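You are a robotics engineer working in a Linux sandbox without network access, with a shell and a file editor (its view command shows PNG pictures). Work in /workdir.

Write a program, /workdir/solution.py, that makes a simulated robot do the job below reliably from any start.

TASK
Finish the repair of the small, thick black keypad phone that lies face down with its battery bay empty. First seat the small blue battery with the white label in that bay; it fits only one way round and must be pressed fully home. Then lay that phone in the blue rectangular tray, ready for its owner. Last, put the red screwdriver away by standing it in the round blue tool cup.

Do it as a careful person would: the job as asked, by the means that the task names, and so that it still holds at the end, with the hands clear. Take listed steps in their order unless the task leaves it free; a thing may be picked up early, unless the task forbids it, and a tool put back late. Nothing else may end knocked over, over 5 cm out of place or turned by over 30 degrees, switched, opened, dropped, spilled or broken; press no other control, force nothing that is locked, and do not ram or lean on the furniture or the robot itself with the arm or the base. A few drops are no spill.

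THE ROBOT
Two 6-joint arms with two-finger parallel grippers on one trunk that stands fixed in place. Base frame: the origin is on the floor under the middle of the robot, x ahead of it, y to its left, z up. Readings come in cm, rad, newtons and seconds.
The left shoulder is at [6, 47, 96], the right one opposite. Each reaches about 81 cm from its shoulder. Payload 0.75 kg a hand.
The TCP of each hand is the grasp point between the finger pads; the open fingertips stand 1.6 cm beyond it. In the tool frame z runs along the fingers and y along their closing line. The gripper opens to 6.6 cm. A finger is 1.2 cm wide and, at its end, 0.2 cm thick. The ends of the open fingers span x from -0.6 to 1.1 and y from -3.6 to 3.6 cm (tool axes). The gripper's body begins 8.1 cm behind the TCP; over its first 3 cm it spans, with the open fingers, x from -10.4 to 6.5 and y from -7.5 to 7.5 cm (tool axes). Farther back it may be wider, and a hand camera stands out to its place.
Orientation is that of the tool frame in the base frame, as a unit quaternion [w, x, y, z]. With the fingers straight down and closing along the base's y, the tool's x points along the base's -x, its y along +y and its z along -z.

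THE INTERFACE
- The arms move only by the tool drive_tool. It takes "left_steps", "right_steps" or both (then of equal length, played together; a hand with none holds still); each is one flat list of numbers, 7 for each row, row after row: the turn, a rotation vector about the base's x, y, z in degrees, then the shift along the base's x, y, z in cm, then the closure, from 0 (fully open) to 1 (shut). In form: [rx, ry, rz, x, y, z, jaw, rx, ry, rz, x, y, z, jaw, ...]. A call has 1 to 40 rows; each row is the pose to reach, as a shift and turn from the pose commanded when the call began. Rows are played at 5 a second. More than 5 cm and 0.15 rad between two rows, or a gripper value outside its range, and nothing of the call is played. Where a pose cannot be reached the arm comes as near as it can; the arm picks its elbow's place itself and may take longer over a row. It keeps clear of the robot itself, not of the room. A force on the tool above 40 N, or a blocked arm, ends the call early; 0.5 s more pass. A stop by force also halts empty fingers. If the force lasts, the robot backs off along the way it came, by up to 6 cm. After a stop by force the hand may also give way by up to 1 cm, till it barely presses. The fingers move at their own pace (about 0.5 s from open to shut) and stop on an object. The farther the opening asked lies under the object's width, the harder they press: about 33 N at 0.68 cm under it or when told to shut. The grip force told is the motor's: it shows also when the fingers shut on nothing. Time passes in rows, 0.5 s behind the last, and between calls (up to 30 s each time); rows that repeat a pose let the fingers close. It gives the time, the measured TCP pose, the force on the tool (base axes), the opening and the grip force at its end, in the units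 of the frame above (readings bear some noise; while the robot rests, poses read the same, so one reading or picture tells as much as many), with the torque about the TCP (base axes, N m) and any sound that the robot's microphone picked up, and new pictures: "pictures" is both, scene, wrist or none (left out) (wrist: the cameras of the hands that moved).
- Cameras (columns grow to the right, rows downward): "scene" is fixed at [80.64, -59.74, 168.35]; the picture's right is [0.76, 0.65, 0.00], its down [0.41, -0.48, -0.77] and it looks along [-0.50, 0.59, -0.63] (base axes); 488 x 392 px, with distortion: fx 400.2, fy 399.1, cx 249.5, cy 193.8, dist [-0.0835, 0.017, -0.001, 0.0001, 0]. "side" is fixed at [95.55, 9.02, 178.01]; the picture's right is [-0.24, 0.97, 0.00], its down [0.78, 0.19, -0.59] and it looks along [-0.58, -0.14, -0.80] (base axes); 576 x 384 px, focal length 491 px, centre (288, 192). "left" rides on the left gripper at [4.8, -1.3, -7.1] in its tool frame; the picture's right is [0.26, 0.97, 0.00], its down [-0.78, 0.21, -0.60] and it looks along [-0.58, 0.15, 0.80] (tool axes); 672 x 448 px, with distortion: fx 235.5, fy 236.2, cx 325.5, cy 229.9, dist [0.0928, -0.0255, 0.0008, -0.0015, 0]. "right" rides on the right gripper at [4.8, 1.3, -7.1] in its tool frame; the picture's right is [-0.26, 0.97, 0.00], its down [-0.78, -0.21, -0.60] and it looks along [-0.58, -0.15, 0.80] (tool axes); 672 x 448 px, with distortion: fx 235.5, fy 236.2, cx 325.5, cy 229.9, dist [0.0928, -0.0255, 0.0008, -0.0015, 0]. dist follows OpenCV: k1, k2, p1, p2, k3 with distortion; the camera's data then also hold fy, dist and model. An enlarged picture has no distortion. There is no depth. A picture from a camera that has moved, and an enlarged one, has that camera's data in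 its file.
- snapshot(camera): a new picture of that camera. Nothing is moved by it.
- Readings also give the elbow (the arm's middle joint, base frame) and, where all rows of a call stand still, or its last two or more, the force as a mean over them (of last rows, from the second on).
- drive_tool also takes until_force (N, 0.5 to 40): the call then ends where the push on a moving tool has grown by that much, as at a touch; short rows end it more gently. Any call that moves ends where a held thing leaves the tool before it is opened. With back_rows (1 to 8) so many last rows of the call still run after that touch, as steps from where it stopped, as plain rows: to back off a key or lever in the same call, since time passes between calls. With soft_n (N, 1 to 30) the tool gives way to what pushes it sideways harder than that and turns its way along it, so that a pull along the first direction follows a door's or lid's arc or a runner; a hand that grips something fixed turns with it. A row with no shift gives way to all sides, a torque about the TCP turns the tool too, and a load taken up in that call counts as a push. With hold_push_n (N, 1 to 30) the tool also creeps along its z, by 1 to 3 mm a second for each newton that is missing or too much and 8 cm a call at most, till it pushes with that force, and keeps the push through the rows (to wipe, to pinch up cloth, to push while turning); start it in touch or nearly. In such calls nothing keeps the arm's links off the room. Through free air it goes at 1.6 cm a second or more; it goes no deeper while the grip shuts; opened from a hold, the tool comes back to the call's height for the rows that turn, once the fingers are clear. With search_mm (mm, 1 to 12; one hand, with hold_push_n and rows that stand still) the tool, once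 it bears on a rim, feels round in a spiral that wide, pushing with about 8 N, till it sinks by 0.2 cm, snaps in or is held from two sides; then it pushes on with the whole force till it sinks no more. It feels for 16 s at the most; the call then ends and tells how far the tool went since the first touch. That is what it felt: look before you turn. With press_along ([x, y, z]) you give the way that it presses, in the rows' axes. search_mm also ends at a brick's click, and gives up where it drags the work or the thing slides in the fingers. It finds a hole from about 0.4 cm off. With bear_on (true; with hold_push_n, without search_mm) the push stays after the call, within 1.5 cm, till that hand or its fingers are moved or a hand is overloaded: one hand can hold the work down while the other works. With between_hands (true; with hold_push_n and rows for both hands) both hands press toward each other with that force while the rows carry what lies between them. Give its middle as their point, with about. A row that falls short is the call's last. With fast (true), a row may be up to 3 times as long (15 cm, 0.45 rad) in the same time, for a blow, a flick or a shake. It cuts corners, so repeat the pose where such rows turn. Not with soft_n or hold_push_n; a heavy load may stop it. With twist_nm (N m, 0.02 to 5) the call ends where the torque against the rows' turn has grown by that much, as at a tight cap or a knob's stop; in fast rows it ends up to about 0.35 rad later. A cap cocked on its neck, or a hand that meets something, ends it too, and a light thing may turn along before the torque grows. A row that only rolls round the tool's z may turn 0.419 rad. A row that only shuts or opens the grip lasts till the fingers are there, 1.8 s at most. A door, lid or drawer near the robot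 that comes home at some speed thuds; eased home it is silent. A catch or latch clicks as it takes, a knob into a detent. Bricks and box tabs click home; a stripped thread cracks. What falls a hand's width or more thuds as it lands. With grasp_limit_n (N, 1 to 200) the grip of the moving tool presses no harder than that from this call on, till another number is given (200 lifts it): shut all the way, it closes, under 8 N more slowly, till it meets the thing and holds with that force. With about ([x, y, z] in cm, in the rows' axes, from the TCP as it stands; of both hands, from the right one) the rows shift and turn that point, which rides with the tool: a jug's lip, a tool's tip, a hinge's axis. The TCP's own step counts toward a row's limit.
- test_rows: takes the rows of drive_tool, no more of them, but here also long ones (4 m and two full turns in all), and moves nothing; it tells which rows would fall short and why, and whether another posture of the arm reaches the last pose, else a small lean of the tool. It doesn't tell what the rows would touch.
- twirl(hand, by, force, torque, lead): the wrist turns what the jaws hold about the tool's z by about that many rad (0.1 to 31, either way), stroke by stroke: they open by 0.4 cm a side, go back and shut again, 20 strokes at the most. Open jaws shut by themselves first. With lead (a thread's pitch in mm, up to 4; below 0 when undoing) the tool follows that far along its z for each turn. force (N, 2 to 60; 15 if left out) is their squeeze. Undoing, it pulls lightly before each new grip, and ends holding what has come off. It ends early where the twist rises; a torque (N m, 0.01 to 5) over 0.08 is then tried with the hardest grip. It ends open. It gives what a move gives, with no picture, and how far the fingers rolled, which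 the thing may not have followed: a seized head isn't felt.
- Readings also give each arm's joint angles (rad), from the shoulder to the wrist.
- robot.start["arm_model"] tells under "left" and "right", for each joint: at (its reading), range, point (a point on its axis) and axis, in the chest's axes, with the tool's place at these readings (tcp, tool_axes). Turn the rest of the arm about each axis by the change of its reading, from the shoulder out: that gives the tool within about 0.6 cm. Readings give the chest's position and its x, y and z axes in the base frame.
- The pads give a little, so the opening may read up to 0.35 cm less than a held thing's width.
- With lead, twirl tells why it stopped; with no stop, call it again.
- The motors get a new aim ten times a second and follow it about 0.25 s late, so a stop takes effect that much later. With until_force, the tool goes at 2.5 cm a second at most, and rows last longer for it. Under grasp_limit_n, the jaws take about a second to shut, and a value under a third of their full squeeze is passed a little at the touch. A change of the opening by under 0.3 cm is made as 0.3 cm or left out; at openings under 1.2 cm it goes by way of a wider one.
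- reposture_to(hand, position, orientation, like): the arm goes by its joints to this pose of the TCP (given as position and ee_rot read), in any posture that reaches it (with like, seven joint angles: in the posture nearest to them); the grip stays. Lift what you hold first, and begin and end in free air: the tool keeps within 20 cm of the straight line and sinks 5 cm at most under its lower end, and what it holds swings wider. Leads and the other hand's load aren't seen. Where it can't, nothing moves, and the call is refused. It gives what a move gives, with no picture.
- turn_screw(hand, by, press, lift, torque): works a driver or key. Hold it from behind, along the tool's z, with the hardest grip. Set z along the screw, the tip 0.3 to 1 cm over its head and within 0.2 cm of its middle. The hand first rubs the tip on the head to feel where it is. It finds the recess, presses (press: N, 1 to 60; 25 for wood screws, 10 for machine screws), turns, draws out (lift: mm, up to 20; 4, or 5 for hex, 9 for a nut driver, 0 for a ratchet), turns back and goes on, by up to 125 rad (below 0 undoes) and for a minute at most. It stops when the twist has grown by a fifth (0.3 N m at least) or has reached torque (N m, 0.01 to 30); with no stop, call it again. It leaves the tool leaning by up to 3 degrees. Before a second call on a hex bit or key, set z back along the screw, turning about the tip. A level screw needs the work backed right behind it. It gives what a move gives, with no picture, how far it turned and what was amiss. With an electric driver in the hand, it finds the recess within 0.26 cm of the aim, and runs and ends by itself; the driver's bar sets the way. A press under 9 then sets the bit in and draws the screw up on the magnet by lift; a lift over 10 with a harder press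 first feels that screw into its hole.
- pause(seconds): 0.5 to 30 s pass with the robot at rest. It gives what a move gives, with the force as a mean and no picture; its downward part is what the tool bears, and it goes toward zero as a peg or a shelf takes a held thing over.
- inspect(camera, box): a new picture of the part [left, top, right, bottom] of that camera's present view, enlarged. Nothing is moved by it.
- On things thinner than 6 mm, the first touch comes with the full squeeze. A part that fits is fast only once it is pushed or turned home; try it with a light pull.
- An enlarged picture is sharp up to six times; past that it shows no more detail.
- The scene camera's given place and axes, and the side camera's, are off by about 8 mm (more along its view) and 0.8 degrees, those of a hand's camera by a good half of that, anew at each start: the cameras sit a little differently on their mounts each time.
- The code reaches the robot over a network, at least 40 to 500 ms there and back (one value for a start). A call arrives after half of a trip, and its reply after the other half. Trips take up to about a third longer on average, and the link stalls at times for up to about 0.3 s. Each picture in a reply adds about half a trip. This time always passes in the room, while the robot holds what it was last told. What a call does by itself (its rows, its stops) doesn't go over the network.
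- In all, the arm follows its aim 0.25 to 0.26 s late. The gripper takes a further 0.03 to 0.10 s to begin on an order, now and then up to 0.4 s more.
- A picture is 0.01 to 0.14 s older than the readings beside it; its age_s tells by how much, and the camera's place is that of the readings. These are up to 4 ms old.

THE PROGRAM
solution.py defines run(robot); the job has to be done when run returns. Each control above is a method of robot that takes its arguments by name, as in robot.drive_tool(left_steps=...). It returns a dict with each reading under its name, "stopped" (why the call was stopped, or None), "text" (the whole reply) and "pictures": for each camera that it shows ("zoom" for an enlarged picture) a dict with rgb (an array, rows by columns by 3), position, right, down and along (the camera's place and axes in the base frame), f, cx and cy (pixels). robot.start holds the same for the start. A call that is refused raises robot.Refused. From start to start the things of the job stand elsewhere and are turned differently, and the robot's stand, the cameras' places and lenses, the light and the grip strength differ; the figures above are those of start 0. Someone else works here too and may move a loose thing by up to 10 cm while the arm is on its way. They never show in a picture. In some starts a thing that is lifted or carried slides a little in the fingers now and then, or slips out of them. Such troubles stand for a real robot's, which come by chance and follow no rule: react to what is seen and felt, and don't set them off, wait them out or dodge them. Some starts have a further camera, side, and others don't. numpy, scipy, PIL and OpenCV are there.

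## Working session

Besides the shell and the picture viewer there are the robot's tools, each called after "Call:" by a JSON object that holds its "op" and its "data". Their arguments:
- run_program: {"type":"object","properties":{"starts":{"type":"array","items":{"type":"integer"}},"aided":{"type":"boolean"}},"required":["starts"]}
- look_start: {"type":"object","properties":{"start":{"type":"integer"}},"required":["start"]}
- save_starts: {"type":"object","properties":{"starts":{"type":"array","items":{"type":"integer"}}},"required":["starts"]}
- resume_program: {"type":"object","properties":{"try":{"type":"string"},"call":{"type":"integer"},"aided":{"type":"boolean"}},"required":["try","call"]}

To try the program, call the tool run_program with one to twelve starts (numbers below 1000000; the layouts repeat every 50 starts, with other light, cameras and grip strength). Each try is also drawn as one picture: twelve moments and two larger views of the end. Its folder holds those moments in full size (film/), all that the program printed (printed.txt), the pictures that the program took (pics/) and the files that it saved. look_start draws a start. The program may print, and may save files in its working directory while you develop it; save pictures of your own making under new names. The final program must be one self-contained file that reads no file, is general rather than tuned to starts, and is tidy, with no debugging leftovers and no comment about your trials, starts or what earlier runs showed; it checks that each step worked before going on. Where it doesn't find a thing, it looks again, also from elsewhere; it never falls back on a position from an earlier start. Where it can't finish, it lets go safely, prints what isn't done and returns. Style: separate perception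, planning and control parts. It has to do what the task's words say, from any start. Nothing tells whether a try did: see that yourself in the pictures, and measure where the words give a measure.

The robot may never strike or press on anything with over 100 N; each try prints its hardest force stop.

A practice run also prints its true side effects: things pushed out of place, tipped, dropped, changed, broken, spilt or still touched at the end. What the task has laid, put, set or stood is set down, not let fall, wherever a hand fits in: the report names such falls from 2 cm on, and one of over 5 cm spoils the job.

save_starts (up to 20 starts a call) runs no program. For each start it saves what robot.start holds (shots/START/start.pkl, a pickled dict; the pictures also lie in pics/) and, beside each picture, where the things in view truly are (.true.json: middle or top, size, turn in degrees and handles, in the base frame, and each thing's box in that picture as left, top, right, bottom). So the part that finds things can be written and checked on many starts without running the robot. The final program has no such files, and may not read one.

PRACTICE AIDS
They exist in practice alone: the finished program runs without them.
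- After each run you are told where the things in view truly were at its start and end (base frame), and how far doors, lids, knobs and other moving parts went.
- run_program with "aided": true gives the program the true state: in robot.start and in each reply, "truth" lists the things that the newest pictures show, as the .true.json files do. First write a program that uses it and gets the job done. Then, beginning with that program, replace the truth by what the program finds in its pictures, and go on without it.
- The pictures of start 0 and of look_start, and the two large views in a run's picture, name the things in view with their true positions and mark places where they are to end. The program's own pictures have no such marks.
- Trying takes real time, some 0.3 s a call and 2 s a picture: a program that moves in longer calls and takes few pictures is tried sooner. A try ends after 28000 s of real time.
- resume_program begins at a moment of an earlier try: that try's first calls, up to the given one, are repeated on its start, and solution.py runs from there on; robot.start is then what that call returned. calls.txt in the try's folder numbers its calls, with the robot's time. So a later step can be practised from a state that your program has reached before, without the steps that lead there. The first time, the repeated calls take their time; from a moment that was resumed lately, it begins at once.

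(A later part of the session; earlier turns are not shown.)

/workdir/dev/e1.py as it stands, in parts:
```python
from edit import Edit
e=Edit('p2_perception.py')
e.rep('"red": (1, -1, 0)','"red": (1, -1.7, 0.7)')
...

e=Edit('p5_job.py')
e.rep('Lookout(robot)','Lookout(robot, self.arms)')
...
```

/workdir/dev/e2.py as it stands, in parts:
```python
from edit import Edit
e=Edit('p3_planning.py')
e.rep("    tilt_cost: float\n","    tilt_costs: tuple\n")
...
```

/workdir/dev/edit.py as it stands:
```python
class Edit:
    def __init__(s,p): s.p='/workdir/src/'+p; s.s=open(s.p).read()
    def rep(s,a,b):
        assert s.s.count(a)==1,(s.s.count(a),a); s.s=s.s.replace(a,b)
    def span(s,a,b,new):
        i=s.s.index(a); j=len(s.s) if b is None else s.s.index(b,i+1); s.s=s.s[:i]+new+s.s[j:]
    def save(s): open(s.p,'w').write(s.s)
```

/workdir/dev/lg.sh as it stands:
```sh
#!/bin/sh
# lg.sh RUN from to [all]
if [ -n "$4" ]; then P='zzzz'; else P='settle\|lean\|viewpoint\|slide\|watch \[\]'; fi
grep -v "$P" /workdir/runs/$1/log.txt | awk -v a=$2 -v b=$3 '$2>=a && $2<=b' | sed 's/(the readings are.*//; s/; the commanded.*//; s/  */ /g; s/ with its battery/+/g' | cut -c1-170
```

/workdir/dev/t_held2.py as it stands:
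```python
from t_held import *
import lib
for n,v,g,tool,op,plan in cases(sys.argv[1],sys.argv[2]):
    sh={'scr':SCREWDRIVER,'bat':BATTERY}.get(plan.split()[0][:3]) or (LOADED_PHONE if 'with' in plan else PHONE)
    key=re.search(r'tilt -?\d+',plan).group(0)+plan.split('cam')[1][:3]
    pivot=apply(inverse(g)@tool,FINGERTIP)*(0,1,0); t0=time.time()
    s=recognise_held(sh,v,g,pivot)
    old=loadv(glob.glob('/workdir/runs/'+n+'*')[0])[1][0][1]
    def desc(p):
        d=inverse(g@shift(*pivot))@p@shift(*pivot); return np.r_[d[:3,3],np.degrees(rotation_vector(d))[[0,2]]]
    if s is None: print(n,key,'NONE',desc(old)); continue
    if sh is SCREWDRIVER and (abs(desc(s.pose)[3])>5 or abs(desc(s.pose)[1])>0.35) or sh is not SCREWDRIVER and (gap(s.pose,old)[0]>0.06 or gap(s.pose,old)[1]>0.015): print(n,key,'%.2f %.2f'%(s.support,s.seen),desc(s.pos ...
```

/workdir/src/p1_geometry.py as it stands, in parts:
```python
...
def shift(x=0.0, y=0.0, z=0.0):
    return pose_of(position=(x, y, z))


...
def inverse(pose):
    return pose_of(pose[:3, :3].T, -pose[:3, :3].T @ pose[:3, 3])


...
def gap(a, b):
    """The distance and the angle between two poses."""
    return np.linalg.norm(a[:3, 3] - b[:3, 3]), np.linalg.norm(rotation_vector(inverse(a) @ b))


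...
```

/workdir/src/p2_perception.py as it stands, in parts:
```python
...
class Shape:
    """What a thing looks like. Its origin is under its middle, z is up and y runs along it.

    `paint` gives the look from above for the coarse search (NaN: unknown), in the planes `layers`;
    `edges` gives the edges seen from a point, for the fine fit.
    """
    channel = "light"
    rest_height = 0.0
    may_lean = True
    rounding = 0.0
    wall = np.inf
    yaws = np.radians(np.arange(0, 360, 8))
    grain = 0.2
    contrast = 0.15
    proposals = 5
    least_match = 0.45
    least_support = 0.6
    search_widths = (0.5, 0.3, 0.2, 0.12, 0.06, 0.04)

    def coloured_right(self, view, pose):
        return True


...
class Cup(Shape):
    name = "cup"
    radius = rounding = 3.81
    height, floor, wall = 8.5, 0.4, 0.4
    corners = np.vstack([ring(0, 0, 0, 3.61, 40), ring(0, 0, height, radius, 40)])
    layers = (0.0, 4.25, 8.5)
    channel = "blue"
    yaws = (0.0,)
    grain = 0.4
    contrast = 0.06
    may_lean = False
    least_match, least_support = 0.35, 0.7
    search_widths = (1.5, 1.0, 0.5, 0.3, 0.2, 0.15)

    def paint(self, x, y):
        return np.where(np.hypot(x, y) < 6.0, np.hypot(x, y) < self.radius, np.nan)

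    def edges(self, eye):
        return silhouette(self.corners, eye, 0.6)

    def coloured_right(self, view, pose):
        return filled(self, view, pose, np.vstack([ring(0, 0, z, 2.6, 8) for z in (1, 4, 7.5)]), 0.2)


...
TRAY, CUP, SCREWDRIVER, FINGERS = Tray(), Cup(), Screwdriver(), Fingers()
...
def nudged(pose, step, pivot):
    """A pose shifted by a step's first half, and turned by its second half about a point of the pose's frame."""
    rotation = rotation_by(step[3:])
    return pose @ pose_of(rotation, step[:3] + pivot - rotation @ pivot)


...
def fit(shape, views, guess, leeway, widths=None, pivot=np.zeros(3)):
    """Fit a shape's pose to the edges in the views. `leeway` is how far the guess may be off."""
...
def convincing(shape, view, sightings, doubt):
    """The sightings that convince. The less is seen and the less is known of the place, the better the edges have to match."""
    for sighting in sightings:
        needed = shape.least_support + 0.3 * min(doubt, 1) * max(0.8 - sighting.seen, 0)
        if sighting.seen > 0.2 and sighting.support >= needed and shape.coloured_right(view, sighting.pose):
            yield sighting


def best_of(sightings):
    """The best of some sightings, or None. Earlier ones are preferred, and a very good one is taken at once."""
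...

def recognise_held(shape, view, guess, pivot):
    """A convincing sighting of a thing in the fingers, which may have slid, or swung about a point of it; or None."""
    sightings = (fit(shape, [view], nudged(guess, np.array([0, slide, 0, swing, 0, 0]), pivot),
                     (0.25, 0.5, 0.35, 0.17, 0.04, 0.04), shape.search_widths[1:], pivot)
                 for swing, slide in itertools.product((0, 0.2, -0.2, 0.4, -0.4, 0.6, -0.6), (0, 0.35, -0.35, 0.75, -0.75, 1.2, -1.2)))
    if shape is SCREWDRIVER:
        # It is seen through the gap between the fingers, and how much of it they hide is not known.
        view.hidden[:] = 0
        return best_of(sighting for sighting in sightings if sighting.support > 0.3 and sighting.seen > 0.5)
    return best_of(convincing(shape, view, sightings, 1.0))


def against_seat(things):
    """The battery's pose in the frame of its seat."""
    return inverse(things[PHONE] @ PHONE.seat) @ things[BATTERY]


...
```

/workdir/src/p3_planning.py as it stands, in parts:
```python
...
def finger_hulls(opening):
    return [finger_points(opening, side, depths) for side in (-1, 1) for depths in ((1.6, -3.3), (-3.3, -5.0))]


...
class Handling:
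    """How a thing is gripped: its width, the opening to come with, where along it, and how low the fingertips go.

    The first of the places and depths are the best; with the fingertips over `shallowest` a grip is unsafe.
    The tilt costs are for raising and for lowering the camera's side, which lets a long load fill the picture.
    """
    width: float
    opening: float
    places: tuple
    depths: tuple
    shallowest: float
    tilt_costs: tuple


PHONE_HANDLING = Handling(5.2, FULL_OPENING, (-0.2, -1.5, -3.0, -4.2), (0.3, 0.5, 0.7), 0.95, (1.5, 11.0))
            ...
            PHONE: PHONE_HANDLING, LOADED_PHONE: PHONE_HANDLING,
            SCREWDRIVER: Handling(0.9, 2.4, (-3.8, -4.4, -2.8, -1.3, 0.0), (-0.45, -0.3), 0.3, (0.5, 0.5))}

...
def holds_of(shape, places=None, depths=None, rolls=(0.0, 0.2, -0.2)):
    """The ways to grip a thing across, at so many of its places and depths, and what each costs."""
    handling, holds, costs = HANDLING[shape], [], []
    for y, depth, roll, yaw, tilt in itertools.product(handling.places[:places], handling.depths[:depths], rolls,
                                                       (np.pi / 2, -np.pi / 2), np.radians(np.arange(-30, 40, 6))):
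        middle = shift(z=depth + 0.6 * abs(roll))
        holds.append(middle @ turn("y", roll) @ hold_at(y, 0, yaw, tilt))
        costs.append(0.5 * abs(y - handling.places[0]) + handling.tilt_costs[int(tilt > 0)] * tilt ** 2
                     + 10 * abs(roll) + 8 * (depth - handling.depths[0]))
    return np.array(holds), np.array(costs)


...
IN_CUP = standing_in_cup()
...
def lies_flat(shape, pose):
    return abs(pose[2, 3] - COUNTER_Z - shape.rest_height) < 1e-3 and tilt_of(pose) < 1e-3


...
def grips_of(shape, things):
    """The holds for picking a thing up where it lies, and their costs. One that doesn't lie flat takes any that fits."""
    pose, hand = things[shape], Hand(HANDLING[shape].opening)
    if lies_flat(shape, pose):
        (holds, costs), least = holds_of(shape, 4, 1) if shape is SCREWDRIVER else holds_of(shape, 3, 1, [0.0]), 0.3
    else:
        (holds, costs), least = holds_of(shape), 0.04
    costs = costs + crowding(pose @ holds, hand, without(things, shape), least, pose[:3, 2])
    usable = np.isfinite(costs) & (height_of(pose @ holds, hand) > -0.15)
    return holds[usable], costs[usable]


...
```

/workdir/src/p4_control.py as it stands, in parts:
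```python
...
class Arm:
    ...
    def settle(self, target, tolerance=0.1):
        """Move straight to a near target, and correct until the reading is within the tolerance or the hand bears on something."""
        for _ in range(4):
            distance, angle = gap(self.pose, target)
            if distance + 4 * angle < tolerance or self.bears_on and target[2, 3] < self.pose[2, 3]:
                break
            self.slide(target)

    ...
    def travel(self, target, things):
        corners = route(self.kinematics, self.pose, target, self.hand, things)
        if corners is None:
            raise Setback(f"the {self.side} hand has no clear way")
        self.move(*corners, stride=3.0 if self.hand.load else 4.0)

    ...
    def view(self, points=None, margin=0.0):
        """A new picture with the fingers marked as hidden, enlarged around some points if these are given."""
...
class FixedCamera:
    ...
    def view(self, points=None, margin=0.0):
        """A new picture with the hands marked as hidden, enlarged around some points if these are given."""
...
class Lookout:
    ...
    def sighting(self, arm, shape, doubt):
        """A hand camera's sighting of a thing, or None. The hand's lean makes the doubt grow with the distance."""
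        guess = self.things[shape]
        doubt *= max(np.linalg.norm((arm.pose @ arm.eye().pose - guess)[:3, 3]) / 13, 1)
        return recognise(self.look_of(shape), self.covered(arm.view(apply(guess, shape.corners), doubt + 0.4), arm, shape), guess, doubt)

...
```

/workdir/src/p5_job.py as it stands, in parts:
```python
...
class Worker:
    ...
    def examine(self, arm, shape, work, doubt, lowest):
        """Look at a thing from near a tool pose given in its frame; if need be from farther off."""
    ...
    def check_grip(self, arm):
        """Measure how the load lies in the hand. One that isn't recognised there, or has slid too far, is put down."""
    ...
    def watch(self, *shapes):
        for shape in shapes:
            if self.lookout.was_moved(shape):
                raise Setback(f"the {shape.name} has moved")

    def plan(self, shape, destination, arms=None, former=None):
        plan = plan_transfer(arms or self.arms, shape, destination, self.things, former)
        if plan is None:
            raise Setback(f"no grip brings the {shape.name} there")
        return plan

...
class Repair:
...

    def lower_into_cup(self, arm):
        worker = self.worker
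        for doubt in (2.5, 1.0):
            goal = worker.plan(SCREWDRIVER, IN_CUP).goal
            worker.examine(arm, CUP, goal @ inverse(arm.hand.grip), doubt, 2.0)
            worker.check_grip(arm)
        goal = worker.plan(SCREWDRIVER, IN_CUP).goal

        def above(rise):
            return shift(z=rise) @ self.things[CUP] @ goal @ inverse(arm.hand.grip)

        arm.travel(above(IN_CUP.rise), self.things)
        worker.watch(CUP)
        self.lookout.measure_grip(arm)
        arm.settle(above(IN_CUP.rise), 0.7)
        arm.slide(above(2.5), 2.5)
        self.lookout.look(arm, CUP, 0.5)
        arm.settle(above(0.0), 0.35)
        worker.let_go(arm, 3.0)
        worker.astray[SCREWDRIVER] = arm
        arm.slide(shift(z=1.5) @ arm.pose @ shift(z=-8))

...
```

View /workdir/dev/m.png

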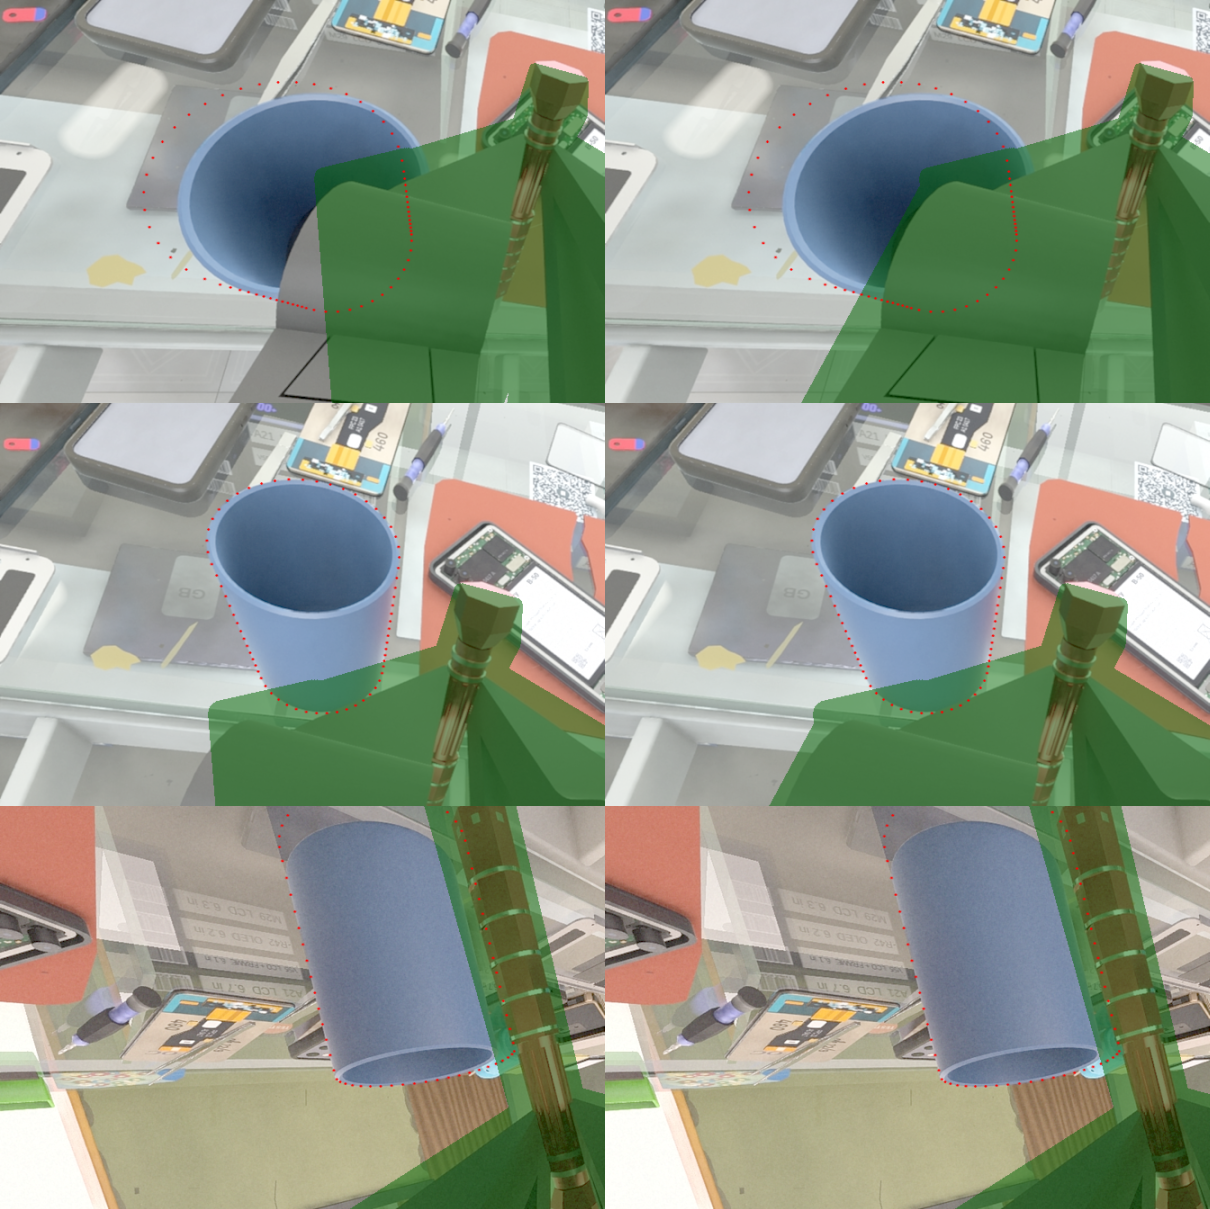

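```bash
cd /workdir/dev; python - <<'EOF'
from edit import Edit
e=Edit('p2_perception.py')
e.span("def recognise_held(","def against_seat",'''def recognise_held(shape, view, guess, pivot):
    """A convincing sighting of a thing in the fingers, which may have slid, sunk or swung about a point of it; or None."""
    slides = [(along, 0) for along in (0, 0.35, -0.35, 0.75, -0.75, 1.2, -1.2)] + [(0, -0.5), (0, -1.0)]
    starts = (nudged(guess, np.array([0, *slide, swing, 0, 0]), pivot) for swing in (0, 0.2, -0.2, 0.4, -0.4, 0.6, -0.6) for slide in slides)
    sightings = (fit(shape, [view], start, (0.25, 0.5, 0.35, 0.17, 0.04, 0.04), shape.search_widths[1:], pivot) for start in starts)
    if shape is SCREWDRIVER:
        # It is seen through the gap between the fingers, and how much of it they hide is not known.
        view.hidden[:] = 0
        return best_of(sighting for sighting in sightings if sighting.support > 0.3 and sighting.seen > 0.5)
    return best_of(convincing(shape, view, sightings, 1.0))


''')
e.rep("""    least_support = 0.6
    search_widths = (0.5,""","""    least_support = 0.6
    least_seen = 0.2
    search_widths = (0.5,""")
e.rep("    least_match, least_support = 0.35, 0.7\n","    least_match, least_support, least_seen = 0.35, 0.7, 0.58\n")
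e.rep("if sighting.seen > 0.2 and","if sighting.seen > shape.least_seen and")
e.save()
e=Edit('p3_planning.py')
e.rep("for depths in ((1.6, -3.3), (-3.3, -5.0))]","for depths in ((1.6, -3.3), (-3.3, -5.0), (-5.0, -7.0))]")
e.rep("""    The tilt costs are for raising and for lowering the camera's side, which lets a long load fill the picture.
""","""    The tilt costs are for raising and for lowering the camera's side, which lets a long load fill the picture.
    The last cost is for having the thing's +y end behind the fingers, as the camera sees it.
""")
e.rep("""    tilt_costs: tuple
""","""    tilt_costs: tuple
    blind_cost: float = 0.0
""")
e.rep("Handling(0.9, 2.4, (-3.8, -4.4, -2.8, -1.3, 0.0), (-0.45, -0.3), 0.3, (0.5, 0.5))}","Handling(0.9, 2.4, (-3.8, -4.4, -2.8, -1.3, 0.0, 1.4, 2.7), (-0.45, -0.3), 0.3, (0.5, 0.5), 1.5)}")
e.rep("""                     + 10 * abs(roll) + 8 * (depth - handling.depths[0]))""","""                     + 10 * abs(roll) + 8 * (depth - handling.depths[0]) + handling.blind_cost * (holds[-1][1, 0] < 0))""")
e.rep("""    if lies_flat(shape, pose):
        (holds, costs), least = holds_of(shape, 4, 1) if shape is SCREWDRIVER else holds_of(shape, 3, 1, [0.0]), 0.3
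    else:
        (holds, costs), least = holds_of(shape), 0.04
""","""    if not lies_flat(shape, pose):
        (holds, costs), least = holds_of(shape), 0.04
    elif shape is SCREWDRIVER:
        (holds, costs), least = holds_of(shape, depths=1), 0.15
    else:
        (holds, costs), least = holds_of(shape, 3, 1, [0.0]), 0.3
""")
e.save()
e=Edit('p5_job.py')
e.span("    def lower_into_cup(","        arm.settle(above(IN_CUP.rise), 0.7)",'''    def lower_into_cup(self, arm):
        worker = self.worker

        def above(rise):
            return shift(z=rise) @ self.things[CUP] @ goal @ inverse(arm.hand.grip)

        for doubt in (2.5, 1.8):
            goal = worker.plan(SCREWDRIVER, IN_CUP).goal
            worker.examine(arm, CUP, goal @ inverse(arm.hand.grip), doubt, 2.0)
            worker.check_grip(arm)
        for _ in range(3):
            goal = worker.plan(SCREWDRIVER, IN_CUP).goal
            arm.travel(above(IN_CUP.rise), self.things)
            worker.watch(CUP)
            worker.check_grip(arm)
            if gap(arm.pose, above(IN_CUP.rise))[1] < 0.1:
                break
''')
e.save()
EOF
(timeout 550 python t_held2.py '01[89]_*' screwdriver > /tmp/a.txt & (timeout 500 python t_held2.py '01[789]_*' 'e') > /tmp/b.txt; wait); cat /tmp/a.txt | cut -c1-90; echo; grep -v "^0.........../v... tilt.*old \[ *-\?0\. \+-\?0\. \+-\?0\. \+-\?0\. \+-\?0\.\]" /tmp/b.txt
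```

```text
018_start14/v046 tilt 18 -1 0.42 1.00 [ 0.07 -0.11 -0.19 -6.61  1.46] old [ 0.  0. -0.  0.
018_start17/v089 tilt 0 +1 0.84 0.80 [0.04 0.09 0.04 7.24 0.34] old [ 0. -0. -0.  0.  0.] 
018_start17/v091 tilt 0 +1 0.85 0.80 [ 0.08  0.12 -0.01  7.12  0.42] old [ 0. -0.  0.  0. 
018_start17/v093 tilt 0 +1 0.85 0.80 [ 0.08  0.07 -0.03  7.32  0.55] old [-0.  0. -0.  0. 
018_start21/v070 tilt -6 +1 0.79 0.87 [ 0.08  0.21  0.01 10.93 -1.47] old [-0. -0.  0.  0.
018_start21/v072 tilt -6 +1 0.85 0.87 [-0.05  0.16  0.02 10.85 -1.42] old [ 0. -0. -0.  0.
018_start21/v074 tilt -6 +1 0.85 0.87 [ 0.08  0.21  0.03 10.27 -1.52] old [-0.  0. -0.  0.
018_start22/v060 tilt -12 +1 0.82 0.80 [ 0.09  0.25  0.14 16.47  0.56] old [ 0.  0. -0.  0
018_start22/v062 tilt -12 +1 0.84 0.80 [ 0.12  0.22  0.11 16.43  0.42] old [-0.  0. -0.  0
018_start22/v064 tilt -12 +1 0.82 0.79 [ 0.11  0.16  0.15 17.4   0.53] old [-0.  0. -0.  0
018_start33/v111 tilt -12 +1 0.80 0.77 [ 0.11  0.14  0.34 20.33 -0.06] old [-0.  0.  0.  0
018_start33/v113 tilt -12 +1 0.80 0.77 [ 0.09  0.11  0.34 21.39 -0.29] old [-0. -0.  0.  0
018_start33/v115 tilt -12 +1 0.79 0.77 [ 0.11  0.1   0.33 21.23 -0.25] old [-0.  0.  0.  0
019_start20/v041 tilt 24 -1 0.47 1.00 [-0.12 -0.02  0.14 21.69  0.44] old [ 0.  0. -0.  0.
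019_start20/v045 tilt 24 -1 0.51 1.00 [-0.13  0.08  0.09 22.69 -0.13] old [ 0.  0. -0.  0.
019_start20/v047 tilt 24 -1 0.50 1.00 [-0.08 -0.05  0.13 21.45  0.87] old [ 0.  0. -0.  0.
019_start24/v053 tilt 6 +1 0.81 0.91 [-0.06  0.24 -0.14  6.86  1.42] old [0. 0. 0. 0. 0.] 
019_start30/v049 tilt 18 -1 0.40 1.00 [-0.15  0.27  0.01 21.39  0.44] old [ 0. -0. -0.  0.
019_start30/v051 tilt 18 -1 0.45 1.00 [-0.03  0.21 -0.26 12.5  -0.62] old [ 0. -0. -0.  0.
019_start30/v053 tilt 18 -1 0.50 1.00 [-0.06  0.22 -0.24 12.38 -0.58] old [-0. -0. -0.  0.
019_start32/v051 tilt -18 +1 0.69 0.77 [ 0.1   0.22 -0.42  8.37  2.17] old [ 0.  0. -0.  0
019_start32/v053 tilt -18 +1 0.69 0.77 [ 0.06  0.15 -0.31 10.71  1.51] old [ 0.  0. -0.  0
019_start32/v055 tilt -18 +1 0.71 0.77 [ 0.09  0.17 -0.42  9.63  2.66] old [0. 0. 0. 0. 0.

017_start13/v076 tilt 5 +1 0.81 0.76 [ 0.1   0.01 -0.03 -7.25 -0.52] old [ 0.05  1.46  0.07 -0.45 -0.68] 1.1s
017_start13/v078 tilt 5 +1 0.79 0.77 [ 0.09 -1.42  0.08 -7.58  0.06] old [ 0.06 -0.7   0.15 -3.55  0.82] 1.1s
017_start13/v080 tilt 1 +1 0.82 0.77 [ 0.02 -0.72 -0.15 -3.66 -0.72] old [ 0.07 -0.64 -0.51  5.39  0.79] 1.1s
017_start14/v071 tilt 18 -1 0.40 1.00 [ -0.09  -0.22  -0.18 -11.62   1.93] old [-0.03 -0.16  0.12 -1.55 -0.2 ] 1.1s
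017_start14/v073 tilt 19 -1 NONE [0. 0. 0. 0. 0.]
017_start14/v074 tilt 19 -1 NONE [-0. -0.  0.  0.  0.]
017_start14/v080 tilt 18 -1 0.39 1.00 [-0.13  0.1  -0.32 -6.42  1.55] old [-0.01  0.    0.07 -1.14 -0.14] 1.1s
017_start14/v082 tilt 19 -1 0.43 1.00 [-0.25  0.24 -0.7  -5.8   3.18] old [ 0. -0. -0.  0.  0.] 1.1s
017_start14/v091 tilt 20 -1 NONE [ 0.  0. -0.  0.  0.]
017_start14/v092 tilt 20 -1 NONE [-0.  0. -0.  0.  0.]
017_start14/v098 tilt 18 -1 0.42 1.00 [-0.16 -0.04 -0.29 -6.66  0.99] old [-0.05 -0.14  0.09 -1.31 -0.38] 1.1s
017_start14/v100 tilt 19 -1 0.30 1.00 [-0.15  0.04 -0.48 -7.6  -0.05] old [ 0.  0. -0.  0.  0.] 1.1s
017_start14/v102 tilt 19 -1 0.44 1.00 [-0.18  0.14 -0.57 -7.75  2.56] old [-0.01  0.02  0.01  1.72 -0.16] 1.1s
017_start14/v107 tilt 18 -1 0.44 1.00 [-0.12  0.01 -0.52 -9.01  2.45] old [ 0.04 -0.14  0.04 -0.77  0.18] 1.1s
017_start14/v113 tilt 18 -1 0.38 1.00 [-0.11  0.03 -0.26 -6.8   1.78] old [ 0.   -0.05  0.09 -1.21 -0.03] 1.1s
017_start15/v056 tilt 18 -1 0.62 1.00 [ -0.2   -0.23  -0.43 -19.37   4.56] old [-0.07 -0.04  0.04 -0.51 -0.56] 1.1s
017_start15/v059 tilt 18 -1 0.59 1.00 [-0.12  0.44 -0.24 16.95  0.17] old [ 0.  0. -0.  0.  0.] 1.1s
017_start15/v060 tilt 18 -1 0.70 1.00 [-0.05  0.13  0.02 13.64  1.12] old [-0.  0. -0.  0.  0.] 1.1s
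017_start4/v051 tilt 7 +1 0.72 0.98 [ 0.04  0.01 -0.04  5.42 -1.55] old [ 0.04  0.01 -0.07  5.85 -1.47] 1.0s
017_start6/v053 tilt -4 +1 0.78 0.83 [ 0.03  0.05 -0.22  6.45  0.8 ] old [ 0.02  0.06 -0.23  7.01  0.69] 1.0s
017_start6/v055 tilt 3 +1 0.74 0.89 [ 0.11 -0.58 -0.28  7.45  1.81] old [-0.03 -0.03  0.51 -7.65 -0.65] 1.0s
017_start6/v057 tilt -5 +1 0.78 0.83 [ 0.03  0.   -0.41  7.19  0.66] old [ 0.02  0.02 -0.42  8.02  0.62] 1.0s
017_start7/v066 tilt 36 -1 0.59 1.00 [ -0.03  -0.44  -0.99 -34.51   0.93] old [-0. -0. -0.  0.  0.] 1.1s
017_start7/v079 tilt 24 -1 0.66 1.00 [-0.09  0.07 -0.28 -7.4  -1.21] old [0. 0. 0. 0. 0.] 1.0s
017_start7/v093 tilt 24 -1 0.77 1.00 [-0.06 -0.04  0.09 11.27  1.68] old [ 0.01 -0.01 -0.18  2.83  0.09] 1.1s
017_start7/v095 tilt 21 -1 0.74 1.00 [-0.1   0.02  0.26  8.71  1.67] old [-0.03  0.04 -0.01  0.37 -0.26] 1.1s
017_start7/v097 tilt 21 -1 0.76 1.00 [-0.03 -0.02  0.24  8.58  1.92] old [0. 0. 0. 0. 0.] 1.1s
018_start14/v046 tilt 18 -1 0.42 1.00 [ 0.07 -0.11 -0.19 -6.61  1.46] old [ 0.  0. -0.  0.  0.] 1.1s
018_start17/v089 tilt 0 +1 0.84 0.80 [0.04 0.09 0.04 7.24 0.34] old [ 0. -0. -0.  0.  0.] 1.0s
018_start17/v091 tilt 0 +1 0.85 0.80 [ 0.08  0.12 -0.01  7.12  0.42] old [ 0. -0.  0.  0.  0.] 1.0s
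018_start17/v093 tilt 0 +1 0.85 0.80 [ 0.08  0.07 -0.03  7.32  0.55] old [-0.  0. -0.  0.  0.] 1.0s
018_start21/v070 tilt -6 +1 0.79 0.87 [ 0.08  0.21  0.01 10.93 -1.47] old [-0. -0.  0.  0.  0.] 1.1s
018_start21/v072 tilt -6 +1 0.85 0.87 [-0.05  0.16  0.02 10.85 -1.42] old [ 0. -0. -0.  0.  0.] 1.0s
018_start21/v074 tilt -6 +1 0.85 0.87 [ 0.08  0.21  0.03 10.27 -1.52] old [-0.  0. -0.  0.  0.] 1.0s
018_start22/v060 tilt -12 +1 0.82 0.80 [ 0.09  0.25  0.14 16.47  0.56] old [ 0.  0. -0.  0.  0.] 1.0s
018_start22/v062 tilt -12 +1 0.84 0.80 [ 0.12  0.22  0.11 16.43  0.42] old [-0.  0. -0.  0.  0.] 1.0s
018_start22/v064 tilt -12 +1 0.82 0.79 [ 0.11  0.16  0.15 17.4   0.53] old [-0.  0. -0.  0.  0.] 1.0s
018_start27/v040 tilt -12 -1 0.82 0.89 [-0.03 -0.08  0.02 -0.37 -0.1 ] old [-0.06 -0.04 -0.04  0.12 -0.3 ] 1.1s
018_start33/v111 tilt -12 +1 0.80 0.77 [ 0.11  0.14  0.34 20.33 -0.06] old [-0.  0.  0.  0.  0.] 1.0s
018_start33/v113 tilt -12 +1 0.80 0.77 [ 0.09  0.11  0.34 21.39 -0.29] old [-0. -0.  0.  0.  0.] 1.0s
018_start33/v115 tilt -12 +1 0.79 0.77 [ 0.11  0.1   0.33 21.23 -0.25] old [-0.  0.  0.  0.  0.] 1.0s
019_start20/v041 tilt 24 -1 0.47 1.00 [-0.12 -0.02  0.14 21.69  0.44] old [ 0.  0. -0.  0.  0.] 1.1s
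019_start20/v045 tilt 24 -1 0.51 1.00 [-0.13  0.08  0.09 22.69 -0.13] old [ 0.  0. -0.  0.  0.] 1.1s
019_start20/v047 tilt 24 -1 0.50 1.00 [-0.08 -0.05  0.13 21.45  0.87] old [ 0.  0. -0.  0.  0.] 1.1s
019_start24/v053 tilt 6 +1 0.81 0.91 [-0.06  0.24 -0.14  6.86  1.42] old [0. 0. 0. 0. 0.] 1.1s
019_start30/v049 tilt 18 -1 0.40 1.00 [-0.15  0.27  0.01 21.39  0.44] old [ 0. -0. -0.  0.  0.] 1.1s
019_start30/v051 tilt 18 -1 0.45 1.00 [-0.03  0.21 -0.26 12.5  -0.62] old [ 0. -0. -0.  0.  0.] 1.1s
019_start30/v053 tilt 18 -1 0.50 1.00 [-0.06  0.22 -0.24 12.38 -0.58] old [-0. -0. -0.  0.  0.] 1.1s
019_start32/v051 tilt -18 +1 0.69 0.77 [ 0.1   0.22 -0.42  8.37  2.17] old [ 0.  0. -0.  0.  0.] 1.0s
019_start32/v053 tilt -18 +1 0.69 0.77 [ 0.06  0.15 -0.31 10.71  1.51] old [ 0.  0. -0.  0.  0.] 1.0s
019_start32/v055 tilt -18 +1 0.71 0.77 [ 0.09  0.17 -0.42  9.63  2.66] old [0. 0. 0. 0. 0.] 1.0s
```

```bash
cd /workdir/dev; ./lg.sh 019_start18 78 300 | grep -v "_Cup\|_Tray" | cut -c1-135 | awk '/FAIL/{n++; printf "%s ", $3; next} {if(n){print ""; n=0}; print}'
```

```text
 43 84.2 STOPPED stopped in row 30 (right hand): the held thing left the tool
 43 84.2 >>> setback: the battery slipped out of the fingers
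 46 85.9 v018_Batter doubt 2.0 sup 1.00 seen 1.00 delta [-0. 0.01 0.01 0.26 -0.16 -0.02] TRUE err (0.4 -0.4 0.1) foot 91.4
 48 91.2 travel right [36.62 -1.62 95.96] err [-0.02 0.07 -0.53] 1.0 q [ 1.03 0.85 0.76 -0.15 1.44 -2.06]
v019_PhoneB_FAIL 
 51 91.2 v020_PhoneB doubt 2.0 sup 0.74 seen 0.77 delta [ 1.36 3.26 -1.85 1.82 -5.07 5.1 ] TRUE err (-2.9 -1.4 1.4) foot 90.0
v021_PhoneB_FAIL 
 52 91.2 watch ['phone']
 52 91.2 >>> setback: the phone has moved
 52 91.2 detour [ 39.42 7.46 90. -0. -0. -105. ] 7.845044497224045
 52 91.2 PLAN battery right cost 5.6 y 1.3 tilt -12 roll 11 cam -1 goal tilt 17
 55 115.2 travel right [36.42 -3.22 96.52] err [ 0.15 -0.02 0.29] 3.6 q [0.87 0.78 0.85 0.26 1.43 1.35]
v022_PhoneB_FAIL v023_PhoneB_FAIL 
 59 115.2 v024_PhoneB doubt 2.0 sup 0.74 seen 0.96 delta [ 0.07 0.41 0.58 -0.2 -1.8 3.53] TRUE err (-0.9 -1.0 0.3) foot 90.0
 59 115.2 watch ['phone']
 59 115.2 >>> setback: the phone has moved
 60 129.8 travel right [ 25. -40.88 113. ] err [0.31 0.29 0.76] 1.9 q [ 0.27 -0.26 1.56 0.05 1.88 0.37]
v025_PhoneB_FAIL v026_PhoneB_FAIL v027_PhoneB_FAIL v028_PhoneB_FAIL 
 66 129.8 v029_Batter doubt 2.0 sup 1.00 seen 1.00 delta [ 0.04 0. 0.04 0.22 -0.84 -0.11] TRUE err (0.7 0.6 0.3) foot 91.4
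v030_PhoneB_FAIL 
 69 129.8 v031_PhoneB doubt 2.0 sup 0.84 seen 1.00 delta [ 0.07 0.33 0.46 0.38 -1.3 3.29] TRUE err (-1.1 -0.9 -0.6) foot 90.0
 72 153.8 travel right [37.28 -1.56 95.69] err [-0.02 -0.14 0.17] 0.5 q [ 1.02 0.85 0.75 -0.16 1.44 1.03]
 73 153.8 v032_PhoneB doubt 2.1483713503886994 sup 0.82 seen 0.68 delta [ 0.95 -0.77 -0.18 -0.37 -0.1 0.28] TRUE err (0.0 -0.4 -0.3) fo
 74 153.8 v033_Batter doubt 2.107324248089639 sup 1.00 seen 1.00 delta [ 0.25 0.96 1.31 -0.07 -0.25 0.36] TRUE err (0.2 -0.5 -0.2) foot
 76 159.5 travel right [37.07 -1.67 96.26] err [ 0.06 0.07 -0.38] 0.2 q [ 1.06 0.81 0.85 -0.25 1.35 1.13]
 77 159.5 v034_PhoneB doubt 2.03602599470533 sup 1.00 seen 0.49 delta [-0.02 0.05 -0.08 -0.28 0.2 -0.08] TRUE err (0.1 -0.4 -0.7) foot 
 78 159.5 v035_Batter doubt 2.0 sup 0.92 seen 1.00 delta [ 0. -0.01 0.03 0.13 0.09 0. ] TRUE err (0.2 -0.5 -0.2) foot 91.4
 78 159.5 PLAN battery left cost 3.5 y 0.0 tilt 12 roll -11 cam -1 goal tilt 17
 80 173.2 travel right [ 25. -40.88 113. ] err [0.5 0.16 1.11] 1.1 q [ 0.27 -0.26 1.56 0.04 1.87 0.38]
 83 185.1 travel left [37.43 -1.42 96.78] err [-0.05 0.15 0.03] 0.3 q [-0.97 0.79 0.83 -0.07 1.22 -0.5 ]
v036_PhoneB_FAIL 
 86 185.1 v037_PhoneB doubt 2.0 sup 0.91 seen 0.28 delta [ 0.32 0.03 0.03 16.27 -8.96 4.62] TRUE err (-5.2 1.8 -2.1) foot 90.0
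v038_PhoneB_FAIL 
 89 185.1 v039_PhoneB doubt 2.0 sup 0.75 seen 0.90 delta [-0.19 -0.04 0.07 -1.96 0.44 -1.65] TRUE err (-0.2 -0.5 -0.2) foot 90.0
v040_PhoneB_FAIL v041_PhoneB_FAIL v042_PhoneB_FAIL v043_PhoneB_FAIL v044_PhoneB_FAIL v045_PhoneB_FAIL 
 97 205.1 travel left [37.43 -1.42 98.78] err [-0.15 0.06 0.05] 0.3 q [-0.97 0.8 0.75 -0.07 1.31 -0.51]
v046_PhoneB_FAIL 
100 205.1 v047_PhoneB doubt 2.0 sup 0.78 seen 0.98 delta [ 0.96 3.78 -1.17 2.46 -2.94 1.83] TRUE err (-2.4 -1.3 1.0) foot 90.0
v048_PhoneB_FAIL v049_PhoneB_FAIL v050_PhoneB_FAIL v051_PhoneB_FAIL 
106 218.7 travel left [ 35.26 -1.42 100.78] err [ 0.29 -0.24 -0.41] 0.1 q [-1.01 0.77 0.75 -0.06 1.33 -0.55]
v052_PhoneB_FAIL v053_PhoneB_FAIL v054_PhoneB_FAIL v055_PhoneB_FAIL v056_PhoneB_FAIL v057_PhoneB_FAIL v058_PhoneB_FAIL v059_PhoneB_FAIL v060_PhoneB_FAIL v061_PhoneB_FAIL v062_PhoneB_FAIL v063_PhoneB_FAIL v064_PhoneB_FAIL v065_PhoneB_FAIL 
125 254.9 travel left [ 25. 40.9 113. ] err [ 0.34 -0.06 1.34] 0.5 q [-0.3 -0.28 1.55 -0.01 1.87 -0.3 ]
125 254.9 >>> setback: the battery cannot be seen from near
v066_PhoneB_FAIL v067_PhoneB_FAIL v068_PhoneB_FAIL 
130 254.9 v069_Batter doubt 2.0 sup 1.00 seen 1.00 delta [ 0.07 0. 0.08 0.21 -1. -0.09] TRUE err (0.7 0.6 0.3) foot 91.4
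v070_PhoneB_FAIL v071_PhoneB_FAIL 
134 254.9 v072_PhoneB doubt 2.0 sup 0.85 seen 1.00 delta [ 0.65 -0.48 -0.76 0.27 -2.39 3.32] TRUE err (-0.7 -0.9 -0.5) foot 90.0
v073_PhoneB_FAIL 
138 281.2 travel right [37.51 -1.55 95.74] err [-0.13 -0.2 -0.01] 0.3 q [ 1.05 0.8 0.87 -0.24 1.32 1.08]
139 281.2 v074_PhoneB doubt 2.105654904797142 sup 0.89 seen 0.64 delta [ 1.14 -1.03 0.02 -0.06 0.06 -0.04] TRUE err (0.1 -0.5 -0.6) foo
140 281.2 v075_Batter doubt 2.0537444277226027 sup 1.00 seen 1.00 delta [-0.05 0.04 1.31 0.14 -0.1 -0.51] TRUE err (0.2 -0.5 -0.2) foot
142 286.6 travel right [37.12 -1.72 96.29] err [ 0.01 -0.05 -0.19] 0.2 q [ 1.05 0.8 0.85 -0.24 1.35 1.13]
143 286.6 v076_PhoneB doubt 2.0684964983841088 sup 0.98 seen 0.51 delta [-0.01 -0.03 0.01 0.08 0.02 0.03] TRUE err (0.1 -0.4 -0.5) foot
144 286.6 v077_Batter doubt 2.0 sup 0.98 seen 1.00 delta [ 0.01 0. -0.02 -0.06 -0.02 0.02] TRUE err (0.2 -0.5 -0.2) foot 91.4
144 286.6 PLAN battery left cost 3.6 y 0.0 tilt 12 roll -11 cam -1 goal tilt 17
```

```bash
cd /workdir; ls; wc -l src/*.py; cat src/p1_geometry.py
```

```text
__pycache__
dev
pics
runs
shots
solution.py
src
start0
   95 src/p1_geometry.py
  646 src/p2_perception.py
  466 src/p3_planning.py
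  352 src/p4_control.py
  465 src/p5_job.py
 2024 total
"""Seat the battery in the keypad phone, lay the phone in the tray, stand the screwdriver in the cup.

Lengths are in cm, angles in rad, poses are 4 x 4 matrices. The parts of the program:
geometry, perception (shapes fitted to pictures), planning (kinematics, clearance,
grasps), control (the arms) and the job itself.
"""
import itertools
from dataclasses import dataclass

import cv2
import numpy as np
from scipy import fft, ndimage
from scipy.spatial import ConvexHull
from scipy.spatial.transform import Rotation

COUNTER_Z = 90.0
COUNTER_FRONT = 29.0


# ---------------------------------------------------------------- geometry

def pose_of(rotation=np.eye(3), position=(0, 0, 0)):
    pose = np.eye(4)
    pose[:3, :3] = rotation
    pose[:3, 3] = position
    return pose


def shift(x=0.0, y=0.0, z=0.0):
    return pose_of(position=(x, y, z))


def turn(axis, angle):
    """The pose that turns by an angle about the axis 'x', 'y' or 'z'."""
    i, j = {"x": (1, 2), "y": (2, 0), "z": (0, 1)}[axis]
    pose = np.eye(4)
    pose[i, i] = pose[j, j] = np.cos(angle)
    pose[j, i] = np.sin(angle)
    pose[i, j] = -np.sin(angle)
    return pose


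def flat_pose(x, y, yaw=0.0):
    """The pose of a thing that lies flat on the counter."""
    return shift(x, y, COUNTER_Z) @ turn("z", yaw)


def inverse(pose):
    return pose_of(pose[:3, :3].T, -pose[:3, :3].T @ pose[:3, 3])


def apply(pose, points):
    return np.asarray(points, float) @ pose[:3, :3].T + pose[:3, 3]


def rotation_vector(pose):
    return Rotation.from_matrix(pose[:3, :3]).as_rotvec()


def rotation_by(vector):
    return Rotation.from_rotvec(vector).as_matrix()


def yaw_of(pose):
    return np.arctan2(pose[1, 0], pose[0, 0])


def tilt_of(pose):
    return np.arccos(np.clip(pose[2, 2], -1, 1))


def gap(a, b):
    """The distance and the angle between two poses."""
    return np.linalg.norm(a[:3, 3] - b[:3, 3]), np.linalg.norm(rotation_vector(inverse(a) @ b))


def apart(a, b):
    """The distance between two poses as seen from above."""
    return np.linalg.norm((a - b)[:2, 3])


def turned(a, b):
    """The angle between two poses as seen from above."""
    return (yaw_of(a) - yaw_of(b) + np.pi) % (2 * np.pi) - np.pi


def blend(a, b, share):
    rotation = a[:3, :3] @ rotation_by(share * rotation_vector(inverse(a) @ b))
    return pose_of(rotation, (1 - share) * a[:3, 3] + share * b[:3, 3])


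def unit(vectors):
    return vectors / (np.linalg.norm(vectors, axis=-1, keepdims=True) + 1e-12)
```

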